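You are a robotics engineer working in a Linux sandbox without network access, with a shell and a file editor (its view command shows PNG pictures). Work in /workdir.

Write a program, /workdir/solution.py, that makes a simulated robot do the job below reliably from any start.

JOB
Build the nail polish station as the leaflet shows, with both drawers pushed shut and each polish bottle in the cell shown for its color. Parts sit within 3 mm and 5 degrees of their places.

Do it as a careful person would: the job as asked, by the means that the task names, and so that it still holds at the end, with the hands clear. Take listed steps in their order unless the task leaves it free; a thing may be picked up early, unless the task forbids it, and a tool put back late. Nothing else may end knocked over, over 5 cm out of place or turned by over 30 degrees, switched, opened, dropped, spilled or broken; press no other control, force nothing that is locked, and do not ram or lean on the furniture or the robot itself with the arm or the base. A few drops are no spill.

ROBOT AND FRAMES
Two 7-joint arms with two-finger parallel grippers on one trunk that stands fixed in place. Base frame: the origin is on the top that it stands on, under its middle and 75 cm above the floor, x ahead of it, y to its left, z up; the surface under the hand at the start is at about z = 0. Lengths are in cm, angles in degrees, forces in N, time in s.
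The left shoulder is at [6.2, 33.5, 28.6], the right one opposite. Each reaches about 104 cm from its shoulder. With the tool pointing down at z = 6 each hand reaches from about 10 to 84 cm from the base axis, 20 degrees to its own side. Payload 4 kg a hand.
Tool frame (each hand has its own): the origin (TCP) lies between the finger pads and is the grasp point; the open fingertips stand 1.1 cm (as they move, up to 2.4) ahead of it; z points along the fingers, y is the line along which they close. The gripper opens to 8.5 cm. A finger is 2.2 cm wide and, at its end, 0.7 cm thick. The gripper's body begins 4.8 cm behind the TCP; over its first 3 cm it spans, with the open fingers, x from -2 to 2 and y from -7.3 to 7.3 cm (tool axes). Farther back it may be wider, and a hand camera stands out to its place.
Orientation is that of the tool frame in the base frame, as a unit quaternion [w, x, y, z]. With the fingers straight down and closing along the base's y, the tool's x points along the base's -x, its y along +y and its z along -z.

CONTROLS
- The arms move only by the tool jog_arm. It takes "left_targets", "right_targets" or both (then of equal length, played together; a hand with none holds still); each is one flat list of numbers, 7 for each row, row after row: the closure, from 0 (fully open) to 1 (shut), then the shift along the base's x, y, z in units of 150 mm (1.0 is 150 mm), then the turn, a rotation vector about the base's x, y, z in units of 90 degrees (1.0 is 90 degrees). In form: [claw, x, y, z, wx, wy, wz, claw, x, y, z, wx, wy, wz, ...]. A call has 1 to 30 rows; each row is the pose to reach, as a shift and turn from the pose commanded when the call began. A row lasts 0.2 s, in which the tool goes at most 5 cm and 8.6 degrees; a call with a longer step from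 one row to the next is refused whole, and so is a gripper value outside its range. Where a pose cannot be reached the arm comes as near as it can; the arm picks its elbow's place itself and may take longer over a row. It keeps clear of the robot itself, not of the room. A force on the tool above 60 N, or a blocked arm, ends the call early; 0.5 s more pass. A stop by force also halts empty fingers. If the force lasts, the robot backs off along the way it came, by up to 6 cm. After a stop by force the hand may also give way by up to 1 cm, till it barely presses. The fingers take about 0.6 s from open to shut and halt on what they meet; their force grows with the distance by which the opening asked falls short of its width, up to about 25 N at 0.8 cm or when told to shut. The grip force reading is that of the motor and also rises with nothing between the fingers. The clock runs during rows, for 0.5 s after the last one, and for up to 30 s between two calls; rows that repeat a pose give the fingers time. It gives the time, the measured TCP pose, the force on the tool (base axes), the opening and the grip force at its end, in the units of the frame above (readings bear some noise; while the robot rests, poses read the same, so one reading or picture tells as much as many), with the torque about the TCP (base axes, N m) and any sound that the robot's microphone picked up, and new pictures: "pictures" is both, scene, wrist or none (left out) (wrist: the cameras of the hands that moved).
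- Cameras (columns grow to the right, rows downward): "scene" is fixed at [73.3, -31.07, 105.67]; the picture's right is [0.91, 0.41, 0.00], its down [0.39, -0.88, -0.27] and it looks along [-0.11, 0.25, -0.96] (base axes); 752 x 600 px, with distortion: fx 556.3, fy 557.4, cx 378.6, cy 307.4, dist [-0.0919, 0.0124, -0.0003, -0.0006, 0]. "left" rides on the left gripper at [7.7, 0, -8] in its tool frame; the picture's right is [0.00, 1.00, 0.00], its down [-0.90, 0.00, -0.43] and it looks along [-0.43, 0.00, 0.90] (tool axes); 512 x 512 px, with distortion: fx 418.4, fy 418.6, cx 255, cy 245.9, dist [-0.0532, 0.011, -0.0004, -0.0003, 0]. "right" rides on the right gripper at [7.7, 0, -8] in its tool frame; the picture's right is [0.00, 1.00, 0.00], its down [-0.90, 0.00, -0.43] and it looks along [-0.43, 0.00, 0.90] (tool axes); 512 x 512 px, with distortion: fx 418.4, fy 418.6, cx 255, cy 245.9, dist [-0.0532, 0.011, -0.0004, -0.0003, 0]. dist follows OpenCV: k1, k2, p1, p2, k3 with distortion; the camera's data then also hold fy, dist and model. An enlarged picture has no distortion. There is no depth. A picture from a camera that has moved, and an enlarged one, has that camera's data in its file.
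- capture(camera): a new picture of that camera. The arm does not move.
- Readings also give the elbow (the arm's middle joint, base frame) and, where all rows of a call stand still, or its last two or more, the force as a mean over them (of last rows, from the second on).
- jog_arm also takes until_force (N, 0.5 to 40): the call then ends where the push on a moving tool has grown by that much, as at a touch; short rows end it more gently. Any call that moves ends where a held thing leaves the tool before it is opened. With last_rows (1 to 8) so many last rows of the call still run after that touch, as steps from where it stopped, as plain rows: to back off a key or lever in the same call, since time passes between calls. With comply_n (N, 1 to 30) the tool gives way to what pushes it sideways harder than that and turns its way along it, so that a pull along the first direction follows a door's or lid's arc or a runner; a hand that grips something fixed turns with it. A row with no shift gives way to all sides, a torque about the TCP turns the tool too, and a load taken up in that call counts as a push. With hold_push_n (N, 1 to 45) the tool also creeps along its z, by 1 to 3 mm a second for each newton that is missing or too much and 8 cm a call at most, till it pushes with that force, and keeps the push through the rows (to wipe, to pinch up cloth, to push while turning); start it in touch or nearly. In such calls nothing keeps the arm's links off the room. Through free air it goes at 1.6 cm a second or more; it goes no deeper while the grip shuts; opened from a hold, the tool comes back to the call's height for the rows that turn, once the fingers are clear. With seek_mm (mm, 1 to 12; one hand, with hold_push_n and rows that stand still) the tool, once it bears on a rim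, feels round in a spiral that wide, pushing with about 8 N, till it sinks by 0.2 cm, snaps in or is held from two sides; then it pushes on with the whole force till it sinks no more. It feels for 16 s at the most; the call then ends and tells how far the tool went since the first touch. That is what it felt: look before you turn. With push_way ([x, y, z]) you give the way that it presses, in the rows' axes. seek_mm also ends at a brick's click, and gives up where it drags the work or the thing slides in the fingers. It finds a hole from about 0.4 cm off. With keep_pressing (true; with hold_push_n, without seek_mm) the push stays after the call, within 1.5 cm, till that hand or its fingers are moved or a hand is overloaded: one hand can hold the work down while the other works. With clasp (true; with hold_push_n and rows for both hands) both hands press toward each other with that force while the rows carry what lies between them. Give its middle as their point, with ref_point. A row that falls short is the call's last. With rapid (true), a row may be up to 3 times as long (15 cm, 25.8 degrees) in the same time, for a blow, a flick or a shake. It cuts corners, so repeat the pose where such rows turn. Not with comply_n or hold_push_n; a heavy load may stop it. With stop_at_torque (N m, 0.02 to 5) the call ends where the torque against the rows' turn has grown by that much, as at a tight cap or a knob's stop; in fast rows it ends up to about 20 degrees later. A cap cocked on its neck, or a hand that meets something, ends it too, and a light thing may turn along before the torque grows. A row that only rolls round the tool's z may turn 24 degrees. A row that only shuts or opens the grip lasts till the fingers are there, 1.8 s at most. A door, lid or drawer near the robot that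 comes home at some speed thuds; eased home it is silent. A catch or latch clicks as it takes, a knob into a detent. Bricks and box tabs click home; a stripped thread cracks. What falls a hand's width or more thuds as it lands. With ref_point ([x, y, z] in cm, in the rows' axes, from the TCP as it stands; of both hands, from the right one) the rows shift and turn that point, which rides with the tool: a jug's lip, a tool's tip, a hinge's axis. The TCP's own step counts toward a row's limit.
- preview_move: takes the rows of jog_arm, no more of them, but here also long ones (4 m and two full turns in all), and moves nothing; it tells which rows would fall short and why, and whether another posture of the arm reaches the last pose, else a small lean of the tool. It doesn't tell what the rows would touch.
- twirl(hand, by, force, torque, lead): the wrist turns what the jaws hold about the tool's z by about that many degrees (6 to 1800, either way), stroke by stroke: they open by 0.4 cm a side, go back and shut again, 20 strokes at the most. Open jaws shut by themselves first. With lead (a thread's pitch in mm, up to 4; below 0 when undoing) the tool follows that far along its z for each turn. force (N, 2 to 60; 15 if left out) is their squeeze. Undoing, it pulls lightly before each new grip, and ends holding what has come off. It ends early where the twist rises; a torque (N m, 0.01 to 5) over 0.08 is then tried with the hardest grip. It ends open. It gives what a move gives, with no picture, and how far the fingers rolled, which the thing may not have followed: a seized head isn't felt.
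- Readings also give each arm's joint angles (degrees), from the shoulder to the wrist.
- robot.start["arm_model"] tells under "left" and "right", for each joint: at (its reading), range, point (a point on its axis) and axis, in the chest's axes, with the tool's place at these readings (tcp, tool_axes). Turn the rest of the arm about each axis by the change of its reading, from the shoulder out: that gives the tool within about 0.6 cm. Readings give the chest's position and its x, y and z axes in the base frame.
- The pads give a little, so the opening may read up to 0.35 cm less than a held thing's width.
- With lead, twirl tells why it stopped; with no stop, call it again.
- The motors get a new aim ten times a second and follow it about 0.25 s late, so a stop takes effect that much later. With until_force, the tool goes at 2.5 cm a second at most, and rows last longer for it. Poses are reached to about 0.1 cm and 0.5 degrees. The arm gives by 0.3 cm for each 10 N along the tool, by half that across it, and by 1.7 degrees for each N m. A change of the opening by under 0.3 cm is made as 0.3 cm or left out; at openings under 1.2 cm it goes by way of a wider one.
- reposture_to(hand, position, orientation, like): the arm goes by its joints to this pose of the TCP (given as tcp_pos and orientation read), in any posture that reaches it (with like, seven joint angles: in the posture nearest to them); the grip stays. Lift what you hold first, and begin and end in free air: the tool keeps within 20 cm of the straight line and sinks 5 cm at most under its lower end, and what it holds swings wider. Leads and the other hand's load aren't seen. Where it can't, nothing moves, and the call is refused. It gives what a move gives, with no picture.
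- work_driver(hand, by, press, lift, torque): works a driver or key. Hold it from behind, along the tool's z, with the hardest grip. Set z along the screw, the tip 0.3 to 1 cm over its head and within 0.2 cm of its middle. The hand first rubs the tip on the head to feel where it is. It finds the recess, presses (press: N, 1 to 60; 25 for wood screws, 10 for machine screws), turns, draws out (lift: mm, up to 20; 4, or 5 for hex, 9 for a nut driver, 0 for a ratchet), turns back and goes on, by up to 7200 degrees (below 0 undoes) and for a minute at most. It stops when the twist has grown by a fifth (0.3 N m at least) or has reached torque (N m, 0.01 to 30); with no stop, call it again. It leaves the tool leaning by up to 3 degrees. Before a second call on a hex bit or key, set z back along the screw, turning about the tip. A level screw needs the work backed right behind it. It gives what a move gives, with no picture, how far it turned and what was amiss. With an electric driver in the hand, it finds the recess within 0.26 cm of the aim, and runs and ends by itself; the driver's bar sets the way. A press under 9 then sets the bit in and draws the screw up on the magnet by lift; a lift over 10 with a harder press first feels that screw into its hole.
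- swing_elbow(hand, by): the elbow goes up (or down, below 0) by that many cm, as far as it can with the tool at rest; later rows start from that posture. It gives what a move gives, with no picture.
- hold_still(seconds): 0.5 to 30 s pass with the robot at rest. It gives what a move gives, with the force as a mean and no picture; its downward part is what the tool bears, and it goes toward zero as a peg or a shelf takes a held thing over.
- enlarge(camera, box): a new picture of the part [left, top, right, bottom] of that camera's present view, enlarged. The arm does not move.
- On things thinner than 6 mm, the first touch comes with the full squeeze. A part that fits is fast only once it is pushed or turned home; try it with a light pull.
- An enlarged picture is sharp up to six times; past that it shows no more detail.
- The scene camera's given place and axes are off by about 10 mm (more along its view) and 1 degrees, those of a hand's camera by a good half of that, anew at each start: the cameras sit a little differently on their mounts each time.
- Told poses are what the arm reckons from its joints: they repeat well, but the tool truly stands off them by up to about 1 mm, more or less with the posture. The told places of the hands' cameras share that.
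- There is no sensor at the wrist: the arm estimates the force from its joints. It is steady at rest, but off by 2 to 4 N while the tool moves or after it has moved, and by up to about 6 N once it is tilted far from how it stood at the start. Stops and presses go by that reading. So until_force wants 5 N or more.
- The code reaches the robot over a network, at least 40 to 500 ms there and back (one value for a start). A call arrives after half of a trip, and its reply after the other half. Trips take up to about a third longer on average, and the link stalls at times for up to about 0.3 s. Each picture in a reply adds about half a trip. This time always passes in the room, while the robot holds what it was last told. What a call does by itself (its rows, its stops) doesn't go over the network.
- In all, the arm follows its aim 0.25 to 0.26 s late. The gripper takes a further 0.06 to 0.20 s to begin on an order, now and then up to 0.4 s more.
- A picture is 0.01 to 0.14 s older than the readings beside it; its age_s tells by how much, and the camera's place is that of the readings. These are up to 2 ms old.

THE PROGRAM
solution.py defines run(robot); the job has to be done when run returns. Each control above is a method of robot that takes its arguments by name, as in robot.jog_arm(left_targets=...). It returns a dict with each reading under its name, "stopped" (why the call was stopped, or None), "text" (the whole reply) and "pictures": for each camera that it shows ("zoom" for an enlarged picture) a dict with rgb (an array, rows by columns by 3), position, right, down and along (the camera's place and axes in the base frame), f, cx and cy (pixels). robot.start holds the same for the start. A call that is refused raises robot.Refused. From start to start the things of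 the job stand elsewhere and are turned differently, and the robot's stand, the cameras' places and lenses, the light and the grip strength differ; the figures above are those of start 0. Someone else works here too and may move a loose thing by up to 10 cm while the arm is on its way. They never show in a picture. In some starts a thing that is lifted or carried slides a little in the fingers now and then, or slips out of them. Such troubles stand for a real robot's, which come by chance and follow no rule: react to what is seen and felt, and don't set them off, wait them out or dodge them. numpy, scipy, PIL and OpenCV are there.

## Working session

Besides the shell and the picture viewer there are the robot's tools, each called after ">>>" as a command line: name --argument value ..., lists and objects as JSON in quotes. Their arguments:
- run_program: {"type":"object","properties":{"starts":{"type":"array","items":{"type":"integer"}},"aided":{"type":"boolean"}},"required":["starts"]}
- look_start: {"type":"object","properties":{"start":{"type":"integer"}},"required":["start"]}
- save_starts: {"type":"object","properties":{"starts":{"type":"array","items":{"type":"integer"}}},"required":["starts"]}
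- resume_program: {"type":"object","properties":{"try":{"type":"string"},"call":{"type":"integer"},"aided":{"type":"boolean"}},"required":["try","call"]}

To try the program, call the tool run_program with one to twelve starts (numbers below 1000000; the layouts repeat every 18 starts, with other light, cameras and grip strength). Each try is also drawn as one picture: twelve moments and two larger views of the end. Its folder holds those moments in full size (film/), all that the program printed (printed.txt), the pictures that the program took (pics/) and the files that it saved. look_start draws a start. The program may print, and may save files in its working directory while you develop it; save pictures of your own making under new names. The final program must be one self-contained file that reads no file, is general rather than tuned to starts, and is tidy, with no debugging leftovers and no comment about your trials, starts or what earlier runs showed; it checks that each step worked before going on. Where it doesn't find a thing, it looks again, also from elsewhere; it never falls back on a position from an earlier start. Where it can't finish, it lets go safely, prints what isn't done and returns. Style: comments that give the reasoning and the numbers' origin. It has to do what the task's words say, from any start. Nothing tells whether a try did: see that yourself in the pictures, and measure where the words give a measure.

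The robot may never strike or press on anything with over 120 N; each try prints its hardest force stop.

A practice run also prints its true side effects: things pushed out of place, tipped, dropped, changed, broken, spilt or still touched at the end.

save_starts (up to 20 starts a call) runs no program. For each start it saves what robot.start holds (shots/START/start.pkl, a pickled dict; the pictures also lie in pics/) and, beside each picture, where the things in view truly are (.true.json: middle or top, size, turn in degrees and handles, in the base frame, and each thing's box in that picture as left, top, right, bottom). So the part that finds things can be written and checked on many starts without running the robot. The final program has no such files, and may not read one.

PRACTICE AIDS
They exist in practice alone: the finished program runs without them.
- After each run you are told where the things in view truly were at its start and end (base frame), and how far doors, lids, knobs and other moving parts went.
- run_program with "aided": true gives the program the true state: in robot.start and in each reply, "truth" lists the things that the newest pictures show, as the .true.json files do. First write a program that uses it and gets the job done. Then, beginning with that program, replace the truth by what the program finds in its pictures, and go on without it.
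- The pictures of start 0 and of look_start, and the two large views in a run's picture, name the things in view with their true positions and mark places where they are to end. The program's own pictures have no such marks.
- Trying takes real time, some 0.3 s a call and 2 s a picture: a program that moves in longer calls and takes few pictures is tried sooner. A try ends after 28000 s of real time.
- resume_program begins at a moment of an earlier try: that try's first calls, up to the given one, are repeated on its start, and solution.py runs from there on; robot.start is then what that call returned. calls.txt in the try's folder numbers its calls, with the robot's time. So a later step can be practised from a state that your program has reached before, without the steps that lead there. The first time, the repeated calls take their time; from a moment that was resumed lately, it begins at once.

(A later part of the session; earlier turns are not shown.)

```bash
cd /workdir; cat src/i_plan.py
```

```text
# --------------------------------------------------------------------------
# Choosing a hand and a grip that work both where a thing is and where it has to go.
# --------------------------------------------------------------------------

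class Grip:
    """A way to hold a thing, given by the pose of the shut fingertips in the thing's frame."""

    def __init__(self, tips, width, cost):
        self.tool = backed(tips, fingertip(width))
        self.width, self.cost = width, cost
        self.opening = min(width + 1.6, FULL_GAP)       # 8 mm a side: several times the cameras' error


def wall_grips(spots, width, tilts):
    """Grips from above on a wall along the x of each (pose, cost) spot, with the camera to either side.

    Flat pads leave one freedom, the tilt along the wall. It lends reach and gets around tall things.
    """
    return [Grip(pose @ turn('y', tilt) @ turn('z', flip) @ DOWN, width, cost + abs(tilt) / 30)
            for pose, cost in spots for tilt in tilts for flip in (0, 180)]


def plate_grips(shape, places, bite):
    _, thickness, height = shape.size
    return wall_grips([(shift(x, 0, height - bite), abs(x) / 5) for x in places], thickness, range(-36, 37, 12))


GRIPS = {
    SHORT_PANEL: plate_grips(SHORT_PANEL, (0, -2, 2), 2.4),
    LONG_PANEL: plate_grips(LONG_PANEL, (0, -2.6, 2.6, -5, 5), 2.4),
    # The dividers are held between their crossings, where the fingers have a cell to go into.
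    # In the rack the long one stands so near the mirror that only its ends can be got at.
    LONG_DIVIDER: plate_grips(LONG_DIVIDER, (-2.1, 2.1, -5.6, 5.6, -6.3, 6.3, -7.0, 7.0, -7.7, 7.7), 1.1),
    SHORT_DIVIDER: plate_grips(SHORT_DIVIDER, (-2.1, 2.1), 1.7),
    MIRROR: plate_grips(MIRROR, (0, -2.5, 2.5), 2.6),
    TRAY: (wall_grips([(shift(0, 4.425, 1.7), 0)], 2.85, range(-24, 25, 12))
           + wall_grips([(shift(0, -5.425, 1.7), 1.5)], 0.85, range(-24, 25, 12))),
    # Near its front, a drawer can be slid in half way before the hand comes up against the tray.
    DRAWER: (wall_grips([(shift(x, -2.9, 1.5) @ turn('z', 90), 0) for x in (-3.8, 3.8)], 0.4, range(-24, 25, 12))
             + wall_grips([(shift(x, -4.8, 1.5), 1.0) for x in (-2.2, 2.2)], 0.4, range(-24, 25, 12))),
    # A bottle is held by its cap. The steep tilts take a lying one so that it can be stood up.
    BOTTLE: ([Grip(shift(0, 0, 4.9) @ turn('y', tilt) @ DOWN, 1.45, abs(tilt) / 30) for tilt in (0, -15, 15)]
             + [Grip(shift(0, 0, 5.7) @ turn('y', tilt) @ DOWN @ shift(0, 0, 0.75), 1.45, abs(tilt) / 30)
                for tilt in (-30, 30, -40, 40, -50, 50, -60, 60)]
             + [Grip(shift(0, 0, 5.7) @ turn('y', tilt) @ DOWN @ shift(0, 0, 0.5), 1.45, 3.5) for tilt in (-75, 75, -90, 90)]
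             + [Grip(shift(0, 0, 2.0) @ turn('y', tilt) @ DOWN @ shift(0, 0, 0.7), 3.4, 3.0)
                for tilt in (-90, 90, -110, 110, -130, 130)]
             # End to end, for one that lies along something tall.
             + [Grip(shift(0, 0, 3.6) @ turn('y', 90) @ turn('z', flip) @ DOWN @ shift(0, 0, 0.7), 7.2, 4.0)
                for flip in (-90, 90)]),
}


def pinches(plate):
    """Grips from above on the two long edges of a plate that has fallen over: square to its face, or upright."""
    length, up, grips = plate.shape.size[0], plate.pose[2, :3], []
    upright = np.degrees(np.arctan2(-up[1], up[2]))
    square = 90 * np.sign(upright)
    for roll in np.linspace(square, upright, int(abs(upright - square) / 12) + 1):
        frame = shift(*plate.shape.middle) @ turn('x', roll)
        corners = apply(inverse(plate.pose @ frame), plate.corners)
        width, depth = np.ptp(corners[:, 1]), corners[:, 2].min()
        for tilt in (0, -20, 20) if width < FULL_GAP - 1 else ():
            # A corner of the fingertips comes within 2 mm of its lowest edge; the rest is done by touch.
            height = depth + 0.2 + 1.1 * np.sin(np.radians(abs(tilt)))
            grips += wall_grips([(frame @ shift(x, 0, height), abs(x) / 5 + abs(tilt) / 20)
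                                 for x in np.linspace(0.8 - length / 2, length / 2 - 0.8, 7)], width, (tilt,))
    return grips


HOVER = 9.0     # how far back along its fingers the hand stops to look, and how high it lifts
RETREAT = 7.0   # how far it draws back after letting go
STAND_OFF = 14.0    # how far back a hand is clear of the other one at a handover
LANES = Shape([[(-10, 10), (-19.5, -6), (1.5, 10)]]).boxes      # in front of the base: the way in for the drawers
STATION = Shape([[around(0, 20), around(0, 13.7), (0, 10)], [around(0, 14.5), (-3.5, 2.5), (0, 14)]])    # with its bottles


def twins(shape, pose):
    """The poses that look just like the one given."""
    step = 15 if shape is BOTTLE else 360 if shape in (TRAY, DRAWER) else 180
    return np.array([pose @ turn('z', spin) for spin in range(0, 360, step)])


class Plan:
    """hand takes the thing, which lies at start, with grip; pick and place are the arm doing the two ends.

    way is the index of the way along which the thing goes, or for a handover the Meeting.
    """

    def __init__(self, hand, grip, start, way, pick, place, cost):
        self.hand, self.grip, self.start, self.way = hand, grip, start, way
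        self.pick, self.place, self.cost = pick, place, cost


# Where the giving hand holds a thing out, and the grip that the other hand takes on that twin of it.
Meeting = collections.namedtuple('Meeting', 'tool twin grip')


def room_between(giver, taker, relative):
    """The least room between two hands with these grips, while one comes in and the other one leaves."""
    points = apply(relative, hand_points(round(taker.opening, 1), 1.0)[0])
    points = np.concatenate([points, points - 4 * relative[:3, 2], points - 8 * relative[:3, 2], points + 4 * UP])
    return box_distance(points, np.eye(4), np.r_[finger_boxes(round(giver.opening, 1)), HAND_BOXES]).min()


class Planner(Surveyor):
    """Weighs the ways to move a thing by reach, by the tool's lean and by the room they leave."""

    def __init__(self, robot):
        super().__init__(robot)
        self.at_rest = {hand.name: Body(hand, hand.chain.solve(self.rest(hand))[0]) for hand in self.hands}
        self.failed = []    # (hand, tool pose) of the picks that came to nothing in the present step

    @staticmethod
    def postures(hand, tools):
        """Joint angles and costs for an array of short runs of tool poses; inf where out of reach."""
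        runs = tools.reshape(-1, *tools.shape[-3:])
        joints, costs = np.zeros(runs.shape[:2] + (7,)), np.full(len(runs), np.inf)
        lean = np.degrees(np.arccos(np.clip(-runs[:, 0, 2, 2], -1, 1)))
        wrists = runs[:, 0, :3, 3] - hand.chain.wrist_back * runs[:, 0, :3, 2]
        worth = (lean < 63) & (np.linalg.norm(wrists - hand.chain.shoulder, axis=1) < 80)
        if worth.any():
            solved, spare = hand.chain.solve(runs[worth])
            joints[worth] = solved.reshape(-1, runs.shape[1], 7)
            spare = spare.reshape(-1, runs.shape[1]).min(axis=1)
            smooth = np.ptp(joints[worth], axis=1).max(axis=1) < 60     # no joint wraps round on the way
            costs[worth] = np.where(smooth & (spare > SPARE), np.maximum(22 - spare, 0) / 12 + lean[worth] / 60, np.inf)
        return joints.reshape(*tools.shape[:-2], 7), costs.reshape(tools.shape[:-3])

    def roomiest(self, hand, tools, joints, costs, gap, things, limit):
        """Of the runs, the (cost, index, body) that is cheapest once lack of room is added to its cost."""
        best, other = (limit, None, None), self.at_rest[self.other(hand).name]
        for i in np.argsort(costs)[:40]:
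            if costs[i] >= best[0]:
                break
            body = Body(hand, joints[i], tools[i], gap)
            room = body.from_things(things)
            cost = costs[i] + 5 * max(0.7 - room, 0)
            if room > 0.15 and cost < best[0] and body.from_body(other) > ARMS_APART:
                best = (cost, i, body)
        return best

    def best_run(self, tools, gap, things, extra=0.0):
        """The hand that does one of the runs of tool poses best, that run's index, and the arm on it; or None."""
        best, limit = None, np.inf
        for hand in self.hands:
            joints, costs = self.postures(hand, tools)
            costs += extra + np.abs(joints[:, 0] - hand.joints).max(axis=1) / 200
            limit, index, body = self.roomiest(hand, tools, joints, costs, gap, things, limit)
            best = (hand, index, body) if body else best
        return best

    def picks(self, thing):
        """For each hand and grip: the least that the pick can cost, and its runs for the thing's twins."""
        options, grips = [], GRIPS[thing.shape] + (pinches(thing) if self.lies_open(thing) else [])
        for hand in self.hands:
            grasps = twins(thing.shape, thing.pose) @ np.array([grip.tool for grip in grips])[:, None]
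            # A pinch goes right down to the table, so the check ends 3 mm short.
            tools = np.stack([raised(grasps, HOVER), raised(grasps, HOVER / 3), backed(grasps, HOVER),
                              backed(grasps, HOVER / 3), backed(grasps, 0.3)], axis=2)
            joints, costs = self.postures(hand, tools)
            costs += np.abs(joints[:, :, -1] - hand.joints).max(axis=2) / 600      # short swings save time
            for _, tool in filter(lambda pick: pick[0] is hand, self.failed):
                relative = inverse(tool) @ grasps
                costs += 1.5 * ((np.linalg.norm(relative[..., :3, 3], axis=-1) < 3)
                                & (np.trace(relative, axis1=2, axis2=3) > 2 + 2 * np.cos(np.radians(25))))
            options += [(grip.cost + runs[2].min(), hand, grip, runs) for grip, *runs in zip(grips, tools, joints, costs)]
        return sorted(options, key=lambda option: option[0])

    def holds(self, thing, others):
        """Each pick that has room among the others: cost, hand, grip, the twin taken, its pose in the hand, the arm."""
        for _, hand, grip, runs in self.picks(thing):
            cost, start, pick = self.roomiest(hand, *runs, grip.opening, others, np.inf)
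            if pick:
                yield grip.cost + cost, hand, grip, twins(thing.shape, thing.pose)[start], inverse(grip.tool), pick

    def placer(self, thing, ways, others):
        """A function that finds the best of the ways for a hand with a grip: its cost, its index, the arm on it."""
        outline = box_points(thing.shape.boxes, 0.8)
        loose = [other for other in others if other.shape not in (RACK, MAT) and not self.in_station(other)]
        blocked = [np.inf if any(box_distance(apply(pose, outline), other.pose, other.shape.boxes).min() < 0.4
                                 for pose in way for other in loose
                                 if np.linalg.norm(other.middle - pose[:3, 3]) < other.radius + 2 * thing.radius)
                   else 0.0 for way in ways]

        def placing(hand, grip, in_hand, posture, limit=np.inf):
            tools = ways @ inverse(in_hand)
            tools = np.concatenate([backed(tools[:, -1:], RETREAT), backed(tools[:, -1:], RETREAT / 3), tools], axis=1)
            joints, costs = self.postures(hand, tools)
            costs += blocked + np.abs(joints[:, -1] - posture).max(axis=1) / 400
            return self.roomiest(hand, tools, joints, costs, grip.opening, others, limit)
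        return placing

    def plan(self, thing, ways, without=()):
        """The best Plan to take the thing along one of the ways (rows of its poses), or None."""
        others = self.standing(thing, *without)
        placing = self.placer(thing, ways, others)
        if hand := self.hand_with(thing):
            cost, way, place = placing(hand, hand.grip, hand.in_hand, hand.joints)
            return place and Plan(hand, hand.grip, thing.pose, way, self.body(hand), place, cost)
        best, limit = None, np.inf
        for least, hand, grip, runs in self.picks(thing):
            if least >= limit:
                break
            first, start, pick = self.roomiest(hand, *runs, grip.opening, others, limit - grip.cost)
            if pick:
                second, way, place = placing(hand, grip, inverse(grip.tool), runs[1][start, -1],
                                             limit - grip.cost - first)
                if place:
                    limit = grip.cost + first + second
                    best = Plan(hand, grip, twins(thing.shape, thing.pose)[start], way, pick, place, limit)
        return best

    def plan_handover(self, thing, ways, without=()):
        """The best Plan by which one hand takes the thing as it lies, and the other gets a grip for the ways."""
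        others = self.standing(thing, *without)
        placing = self.placer(thing, ways, others)
        if hand := self.hand_with(thing):
            holds = [(0.0, hand, hand.grip, thing.pose, hand.in_hand, self.body(hand))]
        else:
            holds = list(self.holds(thing, others))
        pairs = []
        for taker in {self.other(hold[1]) for hold in holds}:
            for grip in GRIPS[thing.shape]:
                cost, _, place = placing(taker, grip, inverse(grip.tool), taker.joints)
                pairs += [(hold[0] + grip.cost + cost, hold, grip, place) for hold in holds if place and hold[1] is not taker]
        spins = twins(thing.shape, np.eye(4))[::3 if thing.shape is BOTTLE else 1]
        for cost, (_, giver, first, start, in_hand, pick), grip, place in sorted(pairs, key=lambda pair: pair[0])[:400]:
            rooms = [room_between(first, grip, in_hand @ spin @ grip.tool) for spin in spins]
            for i in np.argsort(rooms)[::-1]:
                if rooms[i] > 1.0 and (tool := self.meeting_place(giver, in_hand @ spins[i] @ grip.tool, others)) is not None:
                    return Plan(giver, first, start, Meeting(tool, spins[i], grip), pick, place, cost)
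        return None

    def meeting_place(self, giver, relative, others):
        """The giver's best pose for a handover in which the taker's tool is at relative to it, or None."""
        down, across = unit(UP + relative[:3, 2]), unit(UP - relative[:3, 2])
        # The two tools make a V over the middle of the table, each on its own arm's side.
        vee = make_pose(relative[:3, 3] / 2, np.stack([np.cross(across, -down), across, -down], axis=1))
        places = shift(47, 0, 27) @ turn('z', 90 + 90 * giver.side) @ moves(x=(8, 8), rx=(15, 15), ry=(20, 20), rz=(60, 30))
        tools, costs, bodies = places @ inverse(vee), 0.0, []
        for hand, poses in ((giver, tools), (self.other(giver), tools @ relative)):
            runs = np.stack([poses, backed(poses, HOVER), backed(poses, STAND_OFF)], axis=1)
            joints, cost = self.postures(hand, runs)
            costs = costs + cost
            bodies.append((hand, joints, runs))
        for i in np.argsort(costs)[:5]:
            if np.isfinite(costs[i]) and all(Body(hand, joints[i], runs[i]).from_things(others, 1.5) > 2
                                             for hand, joints, runs in bodies):
                return tools[i]
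        return None

    def free_spots(self, thing):
        """Roomy, flat places for the thing, spread over the table."""
        reach = np.linalg.norm(thing.corners[:, :2] - thing.middle[:2], axis=1).max()
        spots = np.array([(x, y, 0.5) for x in range(16, 80, 2) for y in range(-60, 60, 2)])
        rim = box_distance(spots, self.mat.pose, MAT.boxes * (1, 1, 100) - (0, 0, 40))
        spots = spots[[self.within_table(spot) > reach for spot in spots] & (np.abs(rim) > reach + 0.5)] + 2 * UP
        room = np.min([box_distance(spots, other.pose, other.shape.boxes) for other in self.standing(thing, self.mat)], axis=0) - reach
        from_base = box_distance(spots, self.base.pose, BASE.boxes) - reach
        good = (room > 3) & (from_base > 6) & (box_distance(spots, self.base.pose, LANES) > reach + 2)
        chosen = []
        for i in np.argsort(from_base / 15 - np.minimum(room, 9)):
            if (good[i] or not good.any() and room[i] > 0.5) and all(np.linalg.norm(spots[i] - spot) > 6 for spot in chosen):
                chosen.append(spots[i])
        return [shift(x, y, self.floor_at(x, y)) for x, y, _ in chosen[:8]]

    def within_table(self, point):
        """How far a point is inside the outline of mat, rack and leaflet. All that is table."""
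        corners = np.concatenate([thing.corners[:, :2] for thing in (self.mat, self.rack, self.leaflet)])
        return cv2.pointPolygonTest(cv2.convexHull(np.float32(corners)), (float(point[0]), float(point[1])), True)

    def in_station(self, thing):
        return thing is self.base or thing.holder is not None and self.in_station(thing.holder)
```

```bash
cd /workdir; sed -n 1,131p src/j_handle.py; echo ......; sed -n 200,420p src/j_handle.py
```

```text
# --------------------------------------------------------------------------
# Taking a thing, seeing how it sits in the fingers, and putting it down.
# --------------------------------------------------------------------------

TOUCH = 8.0             # N: twice the error of the force reading, and half of what slides a part in the grip
PADS = shift(0, 0, 1.4)     # the middle of the pads' contact, in the tool frame
SEATED = 0.2            # cm: half of the shallowest seat, the tray's, and over twice the cameras' error
# Near and wide searches, with their spacing: for a thing nudged on the table, and one that slid between the pads.
NUDGES = [(moves(x=(far, far / 7), y=(far, far / 7), rz=(3 * far, 0.9 * far)), far / 6) for far in (0.8, 2.0)]
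SLIDES = [(moves(x=(far, far / 10), z=(far, far / 10), ry=(10 * far, 1.2 * far)), far / 8) for far in (0.7, 2.0)]
# If a part doesn't go in where the cameras say, they may be off by this much.
GUESSES = [shift(x, y) for x, y in ((0, 0), (0, 0), (0, 0), (0.1, 0), (-0.1, 0), (0, 0.1), (0, -0.1))]


def placed(anchor, poses):
    """Poses given in an anchor's frame; without an anchor they are in the robot's already."""
    return anchor.pose @ poses if anchor else poses


def belongs(part, anchor, seat):
    """Where a part belongs. The tray hides the base, so its height is taken from the table: good to 1.4 mm."""
    return levelled(anchor.pose @ seat, seat[2, 3]) if part.shape is TRAY else anchor.pose @ seat


def off_by(part, goal):
    """How far the farthest corner of the part is from where it belongs: sideways, and up or down."""
    spots = [(0, 0, 0), (0, 0, 4)] if part.shape is BOTTLE else box_points(part.shape.boxes, 100)
    miss = apply(part.pose, spots) - apply(goal, spots)
    # The tray is so large and its seat so shallow that the error in its tilt would outweigh it.
    high = part.pose[2, 3] - goal[2, 3] if part.shape is TRAY else max(miss[:, 2], key=abs)
    return np.linalg.norm(miss[:, :2], axis=1).max(), high


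def set_down_ways(poses):
    return np.array([[raised(pose, 5), raised(pose, 1.5), pose] for pose in poses]).reshape(-1, 3, 4, 4)


class Handler(Planner):
    """Moves things with one hand while the other one's camera watches."""

    def grasp(self, thing, anchor, ways, planner):
        """Take hold of the thing as the planner says, so that it can go one of the ways (in the anchor's frame)."""
        for _ in range(6):
            plan = planner(thing, placed(anchor, ways))
            if plan is None:
                raise NoGrip(thing, placed(anchor, ways))
            hand, grip = plan.hand, plan.grip
            if hand.held is thing:
                return plan
            TRACE('plan', thing, [], hand.name, to_vector(grip.tool), plan.cost)  # DEV
            # An elbow may stray from its planned place, hence twice the usual room.
            if self.body(self.other(hand)).from_body(plan.pick) < 2 * ARMS_APART:
                self.park(self.other(hand))
            self.failed.append((hand, plan.start @ grip.tool))      # till the step is done
            hand.set_gap(grip.opening)
            self.travel(hand, backed(plan.start @ grip.tool, HOVER))
            if self.approach(plan, thing):
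                break
            self.failed.pop()
        else:
            raise Trouble(f'the {thing.name} is never where it was last seen')
        if not self.close_on(hand, thing, grip):
            thing.lose()
            raise Trouble(f'the fingers missed the {thing.name}')
        return plan

    def close_on(self, hand, thing, grip):
        """Shut the fingers. If they don't halt at the thing's width, open them again and draw back."""
        hand.set_gap(0)
        TRACE('grip', thing, [], hand.gap, grip.width)  # DEV
        if abs(hand.gap - grip.width) > min(0.4, grip.width / 2):
            self.let_go(hand, grip.opening)
            return False
        thing.sit_in(None)
        hand.held, hand.grip, hand.slip, hand.in_hand = thing, grip, np.eye(4), inverse(grip.tool)
        return True

    def lift(self, thing, anchor, ways, planner):
        """Pick the thing up, unless a hand has it already. Returns the plan."""
        held = self.hand_with(thing)
        plan = self.grasp(thing, anchor, ways, planner)
        if not held:
            top = raised(plan.hand.tool, HOVER)
            self.move(plan.hand, self.drawn_in(plan.hand, top) if thing.shape is BOTTLE else top, 1.5)
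            FUMBLE(self, plan.hand)  # DEV
        return plan

    def drawn_in(self, hand, top):
        """The top of a lift, moved in from the table's edge as far as there is room: glass breaks on the floor."""
        tops = [top] + [shift(far * np.cos(angle), far * np.sin(angle)) @ top
                        for far in (6, 10, 14) for angle in np.radians(range(0, 360, 20))]
        for pose in sorted(tops, key=lambda pose: apart(pose, top)[0] / 5 - min(self.within_table(pose[:3, 3]), 14)):
            poses = between(hand.tool, pose, 1.5)[1:]
            joints, spare = hand.chain.solve(poses, hand.joints)
            body = self.body(hand, joints, poses)
            if pose is top or (spare.min() > SPARE and body.from_things(self.standing()) > 0.6
                               and self.body(hand, joints[-1], pose).from_things(self.standing()) > 3
                               and body.from_body(self.body(self.other(hand))) > ARMS_APART):
                TRACE('drawn', hand.held, [], self.within_table(top[:3, 3]), self.within_table(pose[:3, 3]))  # DEV
                return pose

    def hand_over(self, thing, ways):
        """Take a thing as it lies, and pass it to the other hand in a grip that suits one of the ways."""
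        plan = self.lift(thing, None, ways, self.plan_handover)
        giver, taker, (place, twin, grip) = plan.hand, self.other(plan.hand), plan.way
        TRACE('meeting', thing, [], to_vector(place), to_vector(grip.tool))  # DEV
        self.travel(giver, place)
        taker.set_gap(grip.opening)
        self.travel(taker, backed(place @ giver.in_hand @ twin @ grip.tool, STAND_OFF))
        for back in (HOVER, HOVER / 3):
            self.measure(giver, None)
            # The arms disagree by up to 3 mm, so the taker goes by its own camera.
            thing.believe(thing.pose, (0.3, 0.3, 0.3, 0.7, 0.7, 0.7))
            track([self.picture(taker)], thing, [], self.things)
            target = thing.pose @ twin @ grip.tool
            if room_between(giver.grip, grip, inverse(giver.tool) @ target) < 0.4:
                self.move(taker, backed(taker.tool, STAND_OFF - back))
                raise Trouble(f'the {thing.name} has turned in the fingers')
            self.move(taker, backed(target, back), 1.5)
        taker.line(target, 0.5, until_force=TOUCH)
        TRACE('meet', thing, [self.picture(taker)], step_between(taker.tool, target), taker.reading('wrist_force'))  # DEV
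        taken = self.close_on(taker, thing, grip)
        if taken:
            giver.held = None
            giver.set_gap(giver.grip.opening)
        free = giver if taken else taker
        free.line(backed(place if taken else target, STAND_OFF), 1.5)
        self.park(free)
        if not taken:
            raise Trouble(f'the {taker.name} hand missed the {thing.name}')

......
    def watch(self, plan, thing, way, unlike=None):
        """Put the other hand's camera where it will see the thing go along the way, if asked unlike a view."""
        outline = thing.shape.points[::12] if len(thing.shape.points) else box_points(thing.shape.boxes, 2)
        points = np.r_[apply(way[-2], outline), apply(raised(way[-2], 3), outline)]

        def merit(eye):
            sight = unit((points.mean(axis=0) - eye)[:2])
            if unlike:
                return -0.8 * abs(sight @ unit(unlike.pose[:2, 2]))
            if thing.shape in (TRAY, DRAWER):       # what these go into shows from the front only
                return 0.6 * sight @ way[-1][:2, 1]
            # The working hand's own camera looks along its pads, so the view across them adds most.
            return (0.8 if thing.shape in PLATES else 0.2) * abs(sight @ plan.place.tools[-1][:2, 1])

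        watcher, busy = self.other(plan.hand), [self.body(plan.hand), plan.place]
        if not self.go_and_see(watcher, self.viewpoints(watcher, points, (32, 45, 58), (26, 34), busy, merit, [thing])):
            self.park(watcher)

    def move(self, hand, target, pace=3.0):
        if stopped := hand.line(target, pace):
            raise Trouble(f'the {hand.name} arm was stopped: {stopped}')

    def carry(self, hand, pose, pace=1.5):
        """Move the held thing straight to a pose."""
        self.move(hand, pose @ inverse(hand.in_hand), pace)

    def side_view(self, hand, things):
        """A close picture of things by the hand: from the other hand, or failing that the scene camera."""
        watcher, points = self.other(hand), np.concatenate([thing.corners for thing in things])
        x, y, depth = apply(inverse(watcher.tool @ CAMERA), points.mean(axis=0))
        return self.close_up(watcher if depth < 45 and max(abs(x), abs(y)) < 0.5 * depth else None, points)

    def both_views(self, hand, things):
        return [self.picture(hand), self.side_view(hand, things)]

    def third_view(self, plan, anchor, way):
        """A picture from yet another side. One camera alone judges distance only to 2 mm or so."""
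        part = plan.hand.held
        self.watch(plan, part, anchor.pose @ way, unlike=self.side_view(plan.hand, [part, anchor]))
        view = self.side_view(plan.hand, [part, anchor])
        self.watch(plan, part, anchor.pose @ way)
        return view

    def fit_anchor(self, views, anchor):
        """Fit an anchor that may have been nudged. It also ties the other cameras to the first."""
        self.base.pose = levelled(self.base.pose, 0)
        anchor.believe(anchor.pose, (0.3, 0.3, 0.15, 0.3, 0.3, 1))
        share = track(views, anchor, NUDGES, self.things)
        if share > 0.96:
            return
        # The arms may disagree by a divider's thickness, which traps one of the views at the wrong edges.
        kept = [(item, item.pose, item.prior) for item in [anchor] + [view.mount for view in views[1:]]]
        reconcile(views, anchor, NUDGES[:1], self.things)
        again = track(views, anchor, [], self.things)
        TRACE('reconcile', anchor, [], share, again, to_vector(inverse(kept[0][1]) @ anchor.pose))  # DEV
        if again < share + 0.02:
            for item, pose, prior in kept:
                item.pose, item.prior = pose, prior

    def confirm(self, views, thing, least):
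        """Raise Trouble unless that share of the thing's edges is where it should be, and nearly so in each view."""
        shares, counts = np.array([support(view, thing, self.things, 0.08) for view in views]).T
        TRACE('confirm', thing, [], shares, counts)  # DEV
        if (shares - least) @ counts < 0 or np.any(shares[counts >= 30] < least - 0.15):
            raise Trouble(f'the {thing.name} is not where it should show in the pictures')

    def measure(self, hand, anchor, more_views=()):
        """See where the held thing and the anchor truly are."""
        part, anchors = hand.held, [anchor] if anchor else []
        part.pose = hand.tool @ hand.in_hand
        views = [*self.both_views(hand, [part, *anchors]), *more_views]
        if anchor:
            self.fit_anchor(views, anchor)
        # Between flat pads a thing can only slide and swivel; the rest is the cameras' error.
        wobble = 1.5 if part.shape not in PLATES else 0.4 if hand.grip.width < 1 else 5.0
        pads = Thing('pads', Shape([]), hand.tool @ PADS @ hand.slip, (0.3, 0.06, 0.3, wobble, 3, wobble))
        part.sit_in(pads, inverse(hand.grip.tool @ PADS))
        track(views, pads, SLIDES, self.things, anchors)
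        part.sit_in(None)
        slip = to_vector(inverse(hand.tool @ PADS) @ pads.pose)
        TRACE('measure', part, views, slip, to_vector(inverse(views[1].mount.prior) @ views[1].mount.pose), things=[part, *anchors])  # DEV
        self.confirm(views, part, 0.55)
        hand.slip = from_vector(slip * (1, 0, 1, 0, 1, 0))
        hand.in_hand = inverse(hand.tool) @ part.pose
        if anchor:
            self.confirm(views, anchor, 0.55)

    def let_go(self, hand, opening):
        hand.set_gap(opening)
        if hand.held:
            hand.held.pose, hand.held = hand.tool @ hand.in_hand, None
        self.move(hand, backed(hand.tool, RETREAT), 1.0)

    def lower(self, hand, goal, extra=0.25, weave=0.0):
        """Lower the held thing onto the goal till it touches, if asked circling a little to ease a jam."""
        tool = goal @ inverse(hand.in_hand)
        above = max(hand.tool[2, 3] - tool[2, 3] - 0.15, 0)
        heights = np.linspace(above, -extra, 24 if weave else min(int(above / 0.3) + 3, 29))
        stopped = hand.glide([shift(weave * np.cos(0.8 * k), weave * np.sin(0.8 * k), height) @ tool
                              for k, height in enumerate(heights)] + [raised(tool, -extra)], until_force=TOUCH + 20 * weave)
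        TRACE('lower', hand.held, [], weave, hand.tool[2, 3] - tool[2, 3], hand.reading('wrist_force'), stopped and stopped[:60])  # DEV

    def feed(self, hand, mouth, end):
        """Lead a held plate 4 mm into its slot or grooves: the corner at one end first, then the other.

        The fits leave 0.5 mm a side, no more than arm and cameras are off. With the plate aslant, each
        corner has only its sideways place to find, and weaving by 1.5 mm on the way down finds that.
        """
        length, weave = hand.held.shape.size[0], 0.15 * np.sin(np.arange(1, 25) * np.pi / 4)
        corner = shift(end * length / 2)

        def tool(along, aside, height, rise, swing):
            """The leading corner shifted; the other one raised, and swung aside, about it."""
            return (mouth @ shift(end * along, aside, height) @ corner @ turn('z', np.degrees(swing / length))
                    @ turn('y', end * np.degrees(rise / length)) @ inverse(hand.in_hand @ corner))

        # The first corner comes in short of its end, and is then pushed up to it to make room for the second.
        first = [tool(-0.13, aside, height, 0.8, 0) for aside, height in zip(weave, np.linspace(0.15, -0.4, 24))]
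        second = [tool(0.07, 0, -0.4, rise, swing) for swing, rise in zip(weave, np.linspace(0.6, 0, 24))]
        self.move(hand, tool(-0.13, 0, 0.3, 0.8, 0), 0.8)
        for poses in (first, [tool(0.07, 0, -0.4, 0.7, 0)] * 3 + second):
            stopped = hand.glide(poses, until_force=1.5 * TOUCH)
            TRACE('feed', hand.held, [], end, to_vector(inverse(mouth) @ hand.tool @ hand.in_hand), hand.reading('wrist_force'), stopped and stopped[:20])  # DEV
            if stopped:
                break

    def bring(self, part, anchor, ways):
        """Fetch a part to the beginning of one of the ways. Returns the plan and that way."""
        plan = self.lift(part, anchor, ways, self.plan)
        hand, way = plan.hand, ways[plan.way]
        self.travel(hand, placed(anchor, way[0]) @ inverse(hand.in_hand))
        self.watch(plan, part, placed(anchor, way))
        self.measure(hand, anchor)
        self.carry(hand, placed(anchor, way[0]))
        checkpoint(self, 'over ' + part.name)  # DEV
        return plan, way

    def insert(self, part, anchor, seat, depth, clear):
        """Put a part into its seat in the anchor, depth below the rim. It comes in clear cm over the seat."""
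        ways = np.array([[raised(twin, clear), raised(twin, depth), twin] for twin in twins(part.shape, seat)])
        plan, way = self.bring(part, anchor, ways)
        hand, seat = plan.hand, way[-1]
        near_end = 1 if hand.grip.tool[0, 3] > 0 else -1
        for attempt, guess in enumerate(GUESSES):
            self.carry(hand, raised(anchor.pose @ seat, depth + 0.8), 0.8)
            # The tray hides the base from the camera of the hand that holds it.
            self.measure(hand, anchor, [self.third_view(plan, anchor, way)] if part.shape is TRAY or attempt > 1 else [])
            goal = belongs(part, anchor, seat) @ guess
            if part.shape in PLATES:
                self.feed(hand, raised(goal, depth), near_end * (-1) ** attempt)
            else:
                self.carry(hand, raised(goal, depth + 0.4))
                self.lower(hand, goal)
            if self.sink(hand, anchor, seat, depth):
                self.let_go(hand, hand.grip.opening)
                return self.verify(hand, part, anchor, seat)
            self.move(hand, raised(hand.tool, max((anchor.pose @ seat - part.pose)[2, 3] + depth + 0.8, 0.5)), 0.5)
        raise Trouble(f'the {part.name} does not go in')

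    def sink(self, hand, anchor, seat, depth):
        """If the held part has got past the rim, lower it the rest of the way. Returns whether it is down."""
        for weave in (0, 0.1, 0.2, None):
            self.measure(hand, anchor)
            goal = belongs(hand.held, anchor, seat)
            aside, high = off_by(hand.held, goal)
            TRACE('home', hand.held, [], aside, high, to_vector(inverse(anchor.pose @ seat) @ hand.held.pose))  # DEV
            if weave is None or not SEATED < high < depth - 0.12:
                return -0.3 < high <= SEATED and aside < 0.5
            self.lower(hand, goal, weave=weave)

    def verify(self, hand, part, anchor, seat):
        """See whether the part that was let go sits in its seat, and count it to the anchor if so."""
        part.sit_in(None, anchor.pose @ seat)
        views = self.both_views(hand, [part, anchor])
        self.fit_anchor(views, anchor)
        part.believe(anchor.pose @ seat, (0.2, 0.2, 0.3, 2, 2, 1))
        track(views, part, SLIDES, self.things, [anchor])
        aside, high = off_by(part, belongs(part, anchor, seat))
        TRACE('verify', part, views, aside, high, to_vector(inverse(anchor.pose @ seat) @ part.pose), things=[part, anchor])  # DEV
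        self.confirm(views, anchor, 0.65)
        self.confirm(views, part, 0.72)
        # With one edge up on a panel, the tray leans by 2 degrees.
        if aside > 0.45 or abs(high) > 0.27 or part.shape is TRAY and (high > SEATED or lean_of(part.pose) > 1.1):
            raise Trouble(f'the {part.name} does not sit in its place')
        part.sit_in(anchor, seat)

    def set_down(self, thing, poses):
        """Put a thing on the table or the mat, at one of the poses."""
        plan, (_, above, pose) = self.bring(thing, None, set_down_ways(poses))
        hand = plan.hand
        self.carry(hand, above)
        self.measure(hand, None)
        self.lower(hand, pose, 0.5)
        self.let_go(hand, hand.grip.opening)
        if not self.refit(hand, thing):
            self.locate(thing)

    def lay_down(self, hand):
        """However a thing sits in the fingers: lower it onto a free spot till it touches, and let go."""
        thing, attitude = hand.held, make_pose((0, 0, 0), hand.tool[:3, :3])
        for spot, spin in itertools.product(self.free_spots(thing), (0, 45, -45, 90, -90, 180)):
            above = spot @ shift(0, 0, thing.radius + 8) @ turn('z', spin) @ attitude
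            if self.route(hand, above) and hand.chain.solve(spot @ shift(0, 0, 3) @ turn('z', spin) @ attitude)[1] > 0:
                self.travel(hand, above)
                hand.nudge((0, 0, -thing.radius - 8), 0.8, until_force=TOUCH)
                self.let_go(hand, hand.grip.opening)
                return thing.lose()
        raise Trouble(f'there is no place to lay the {thing.name}')
```

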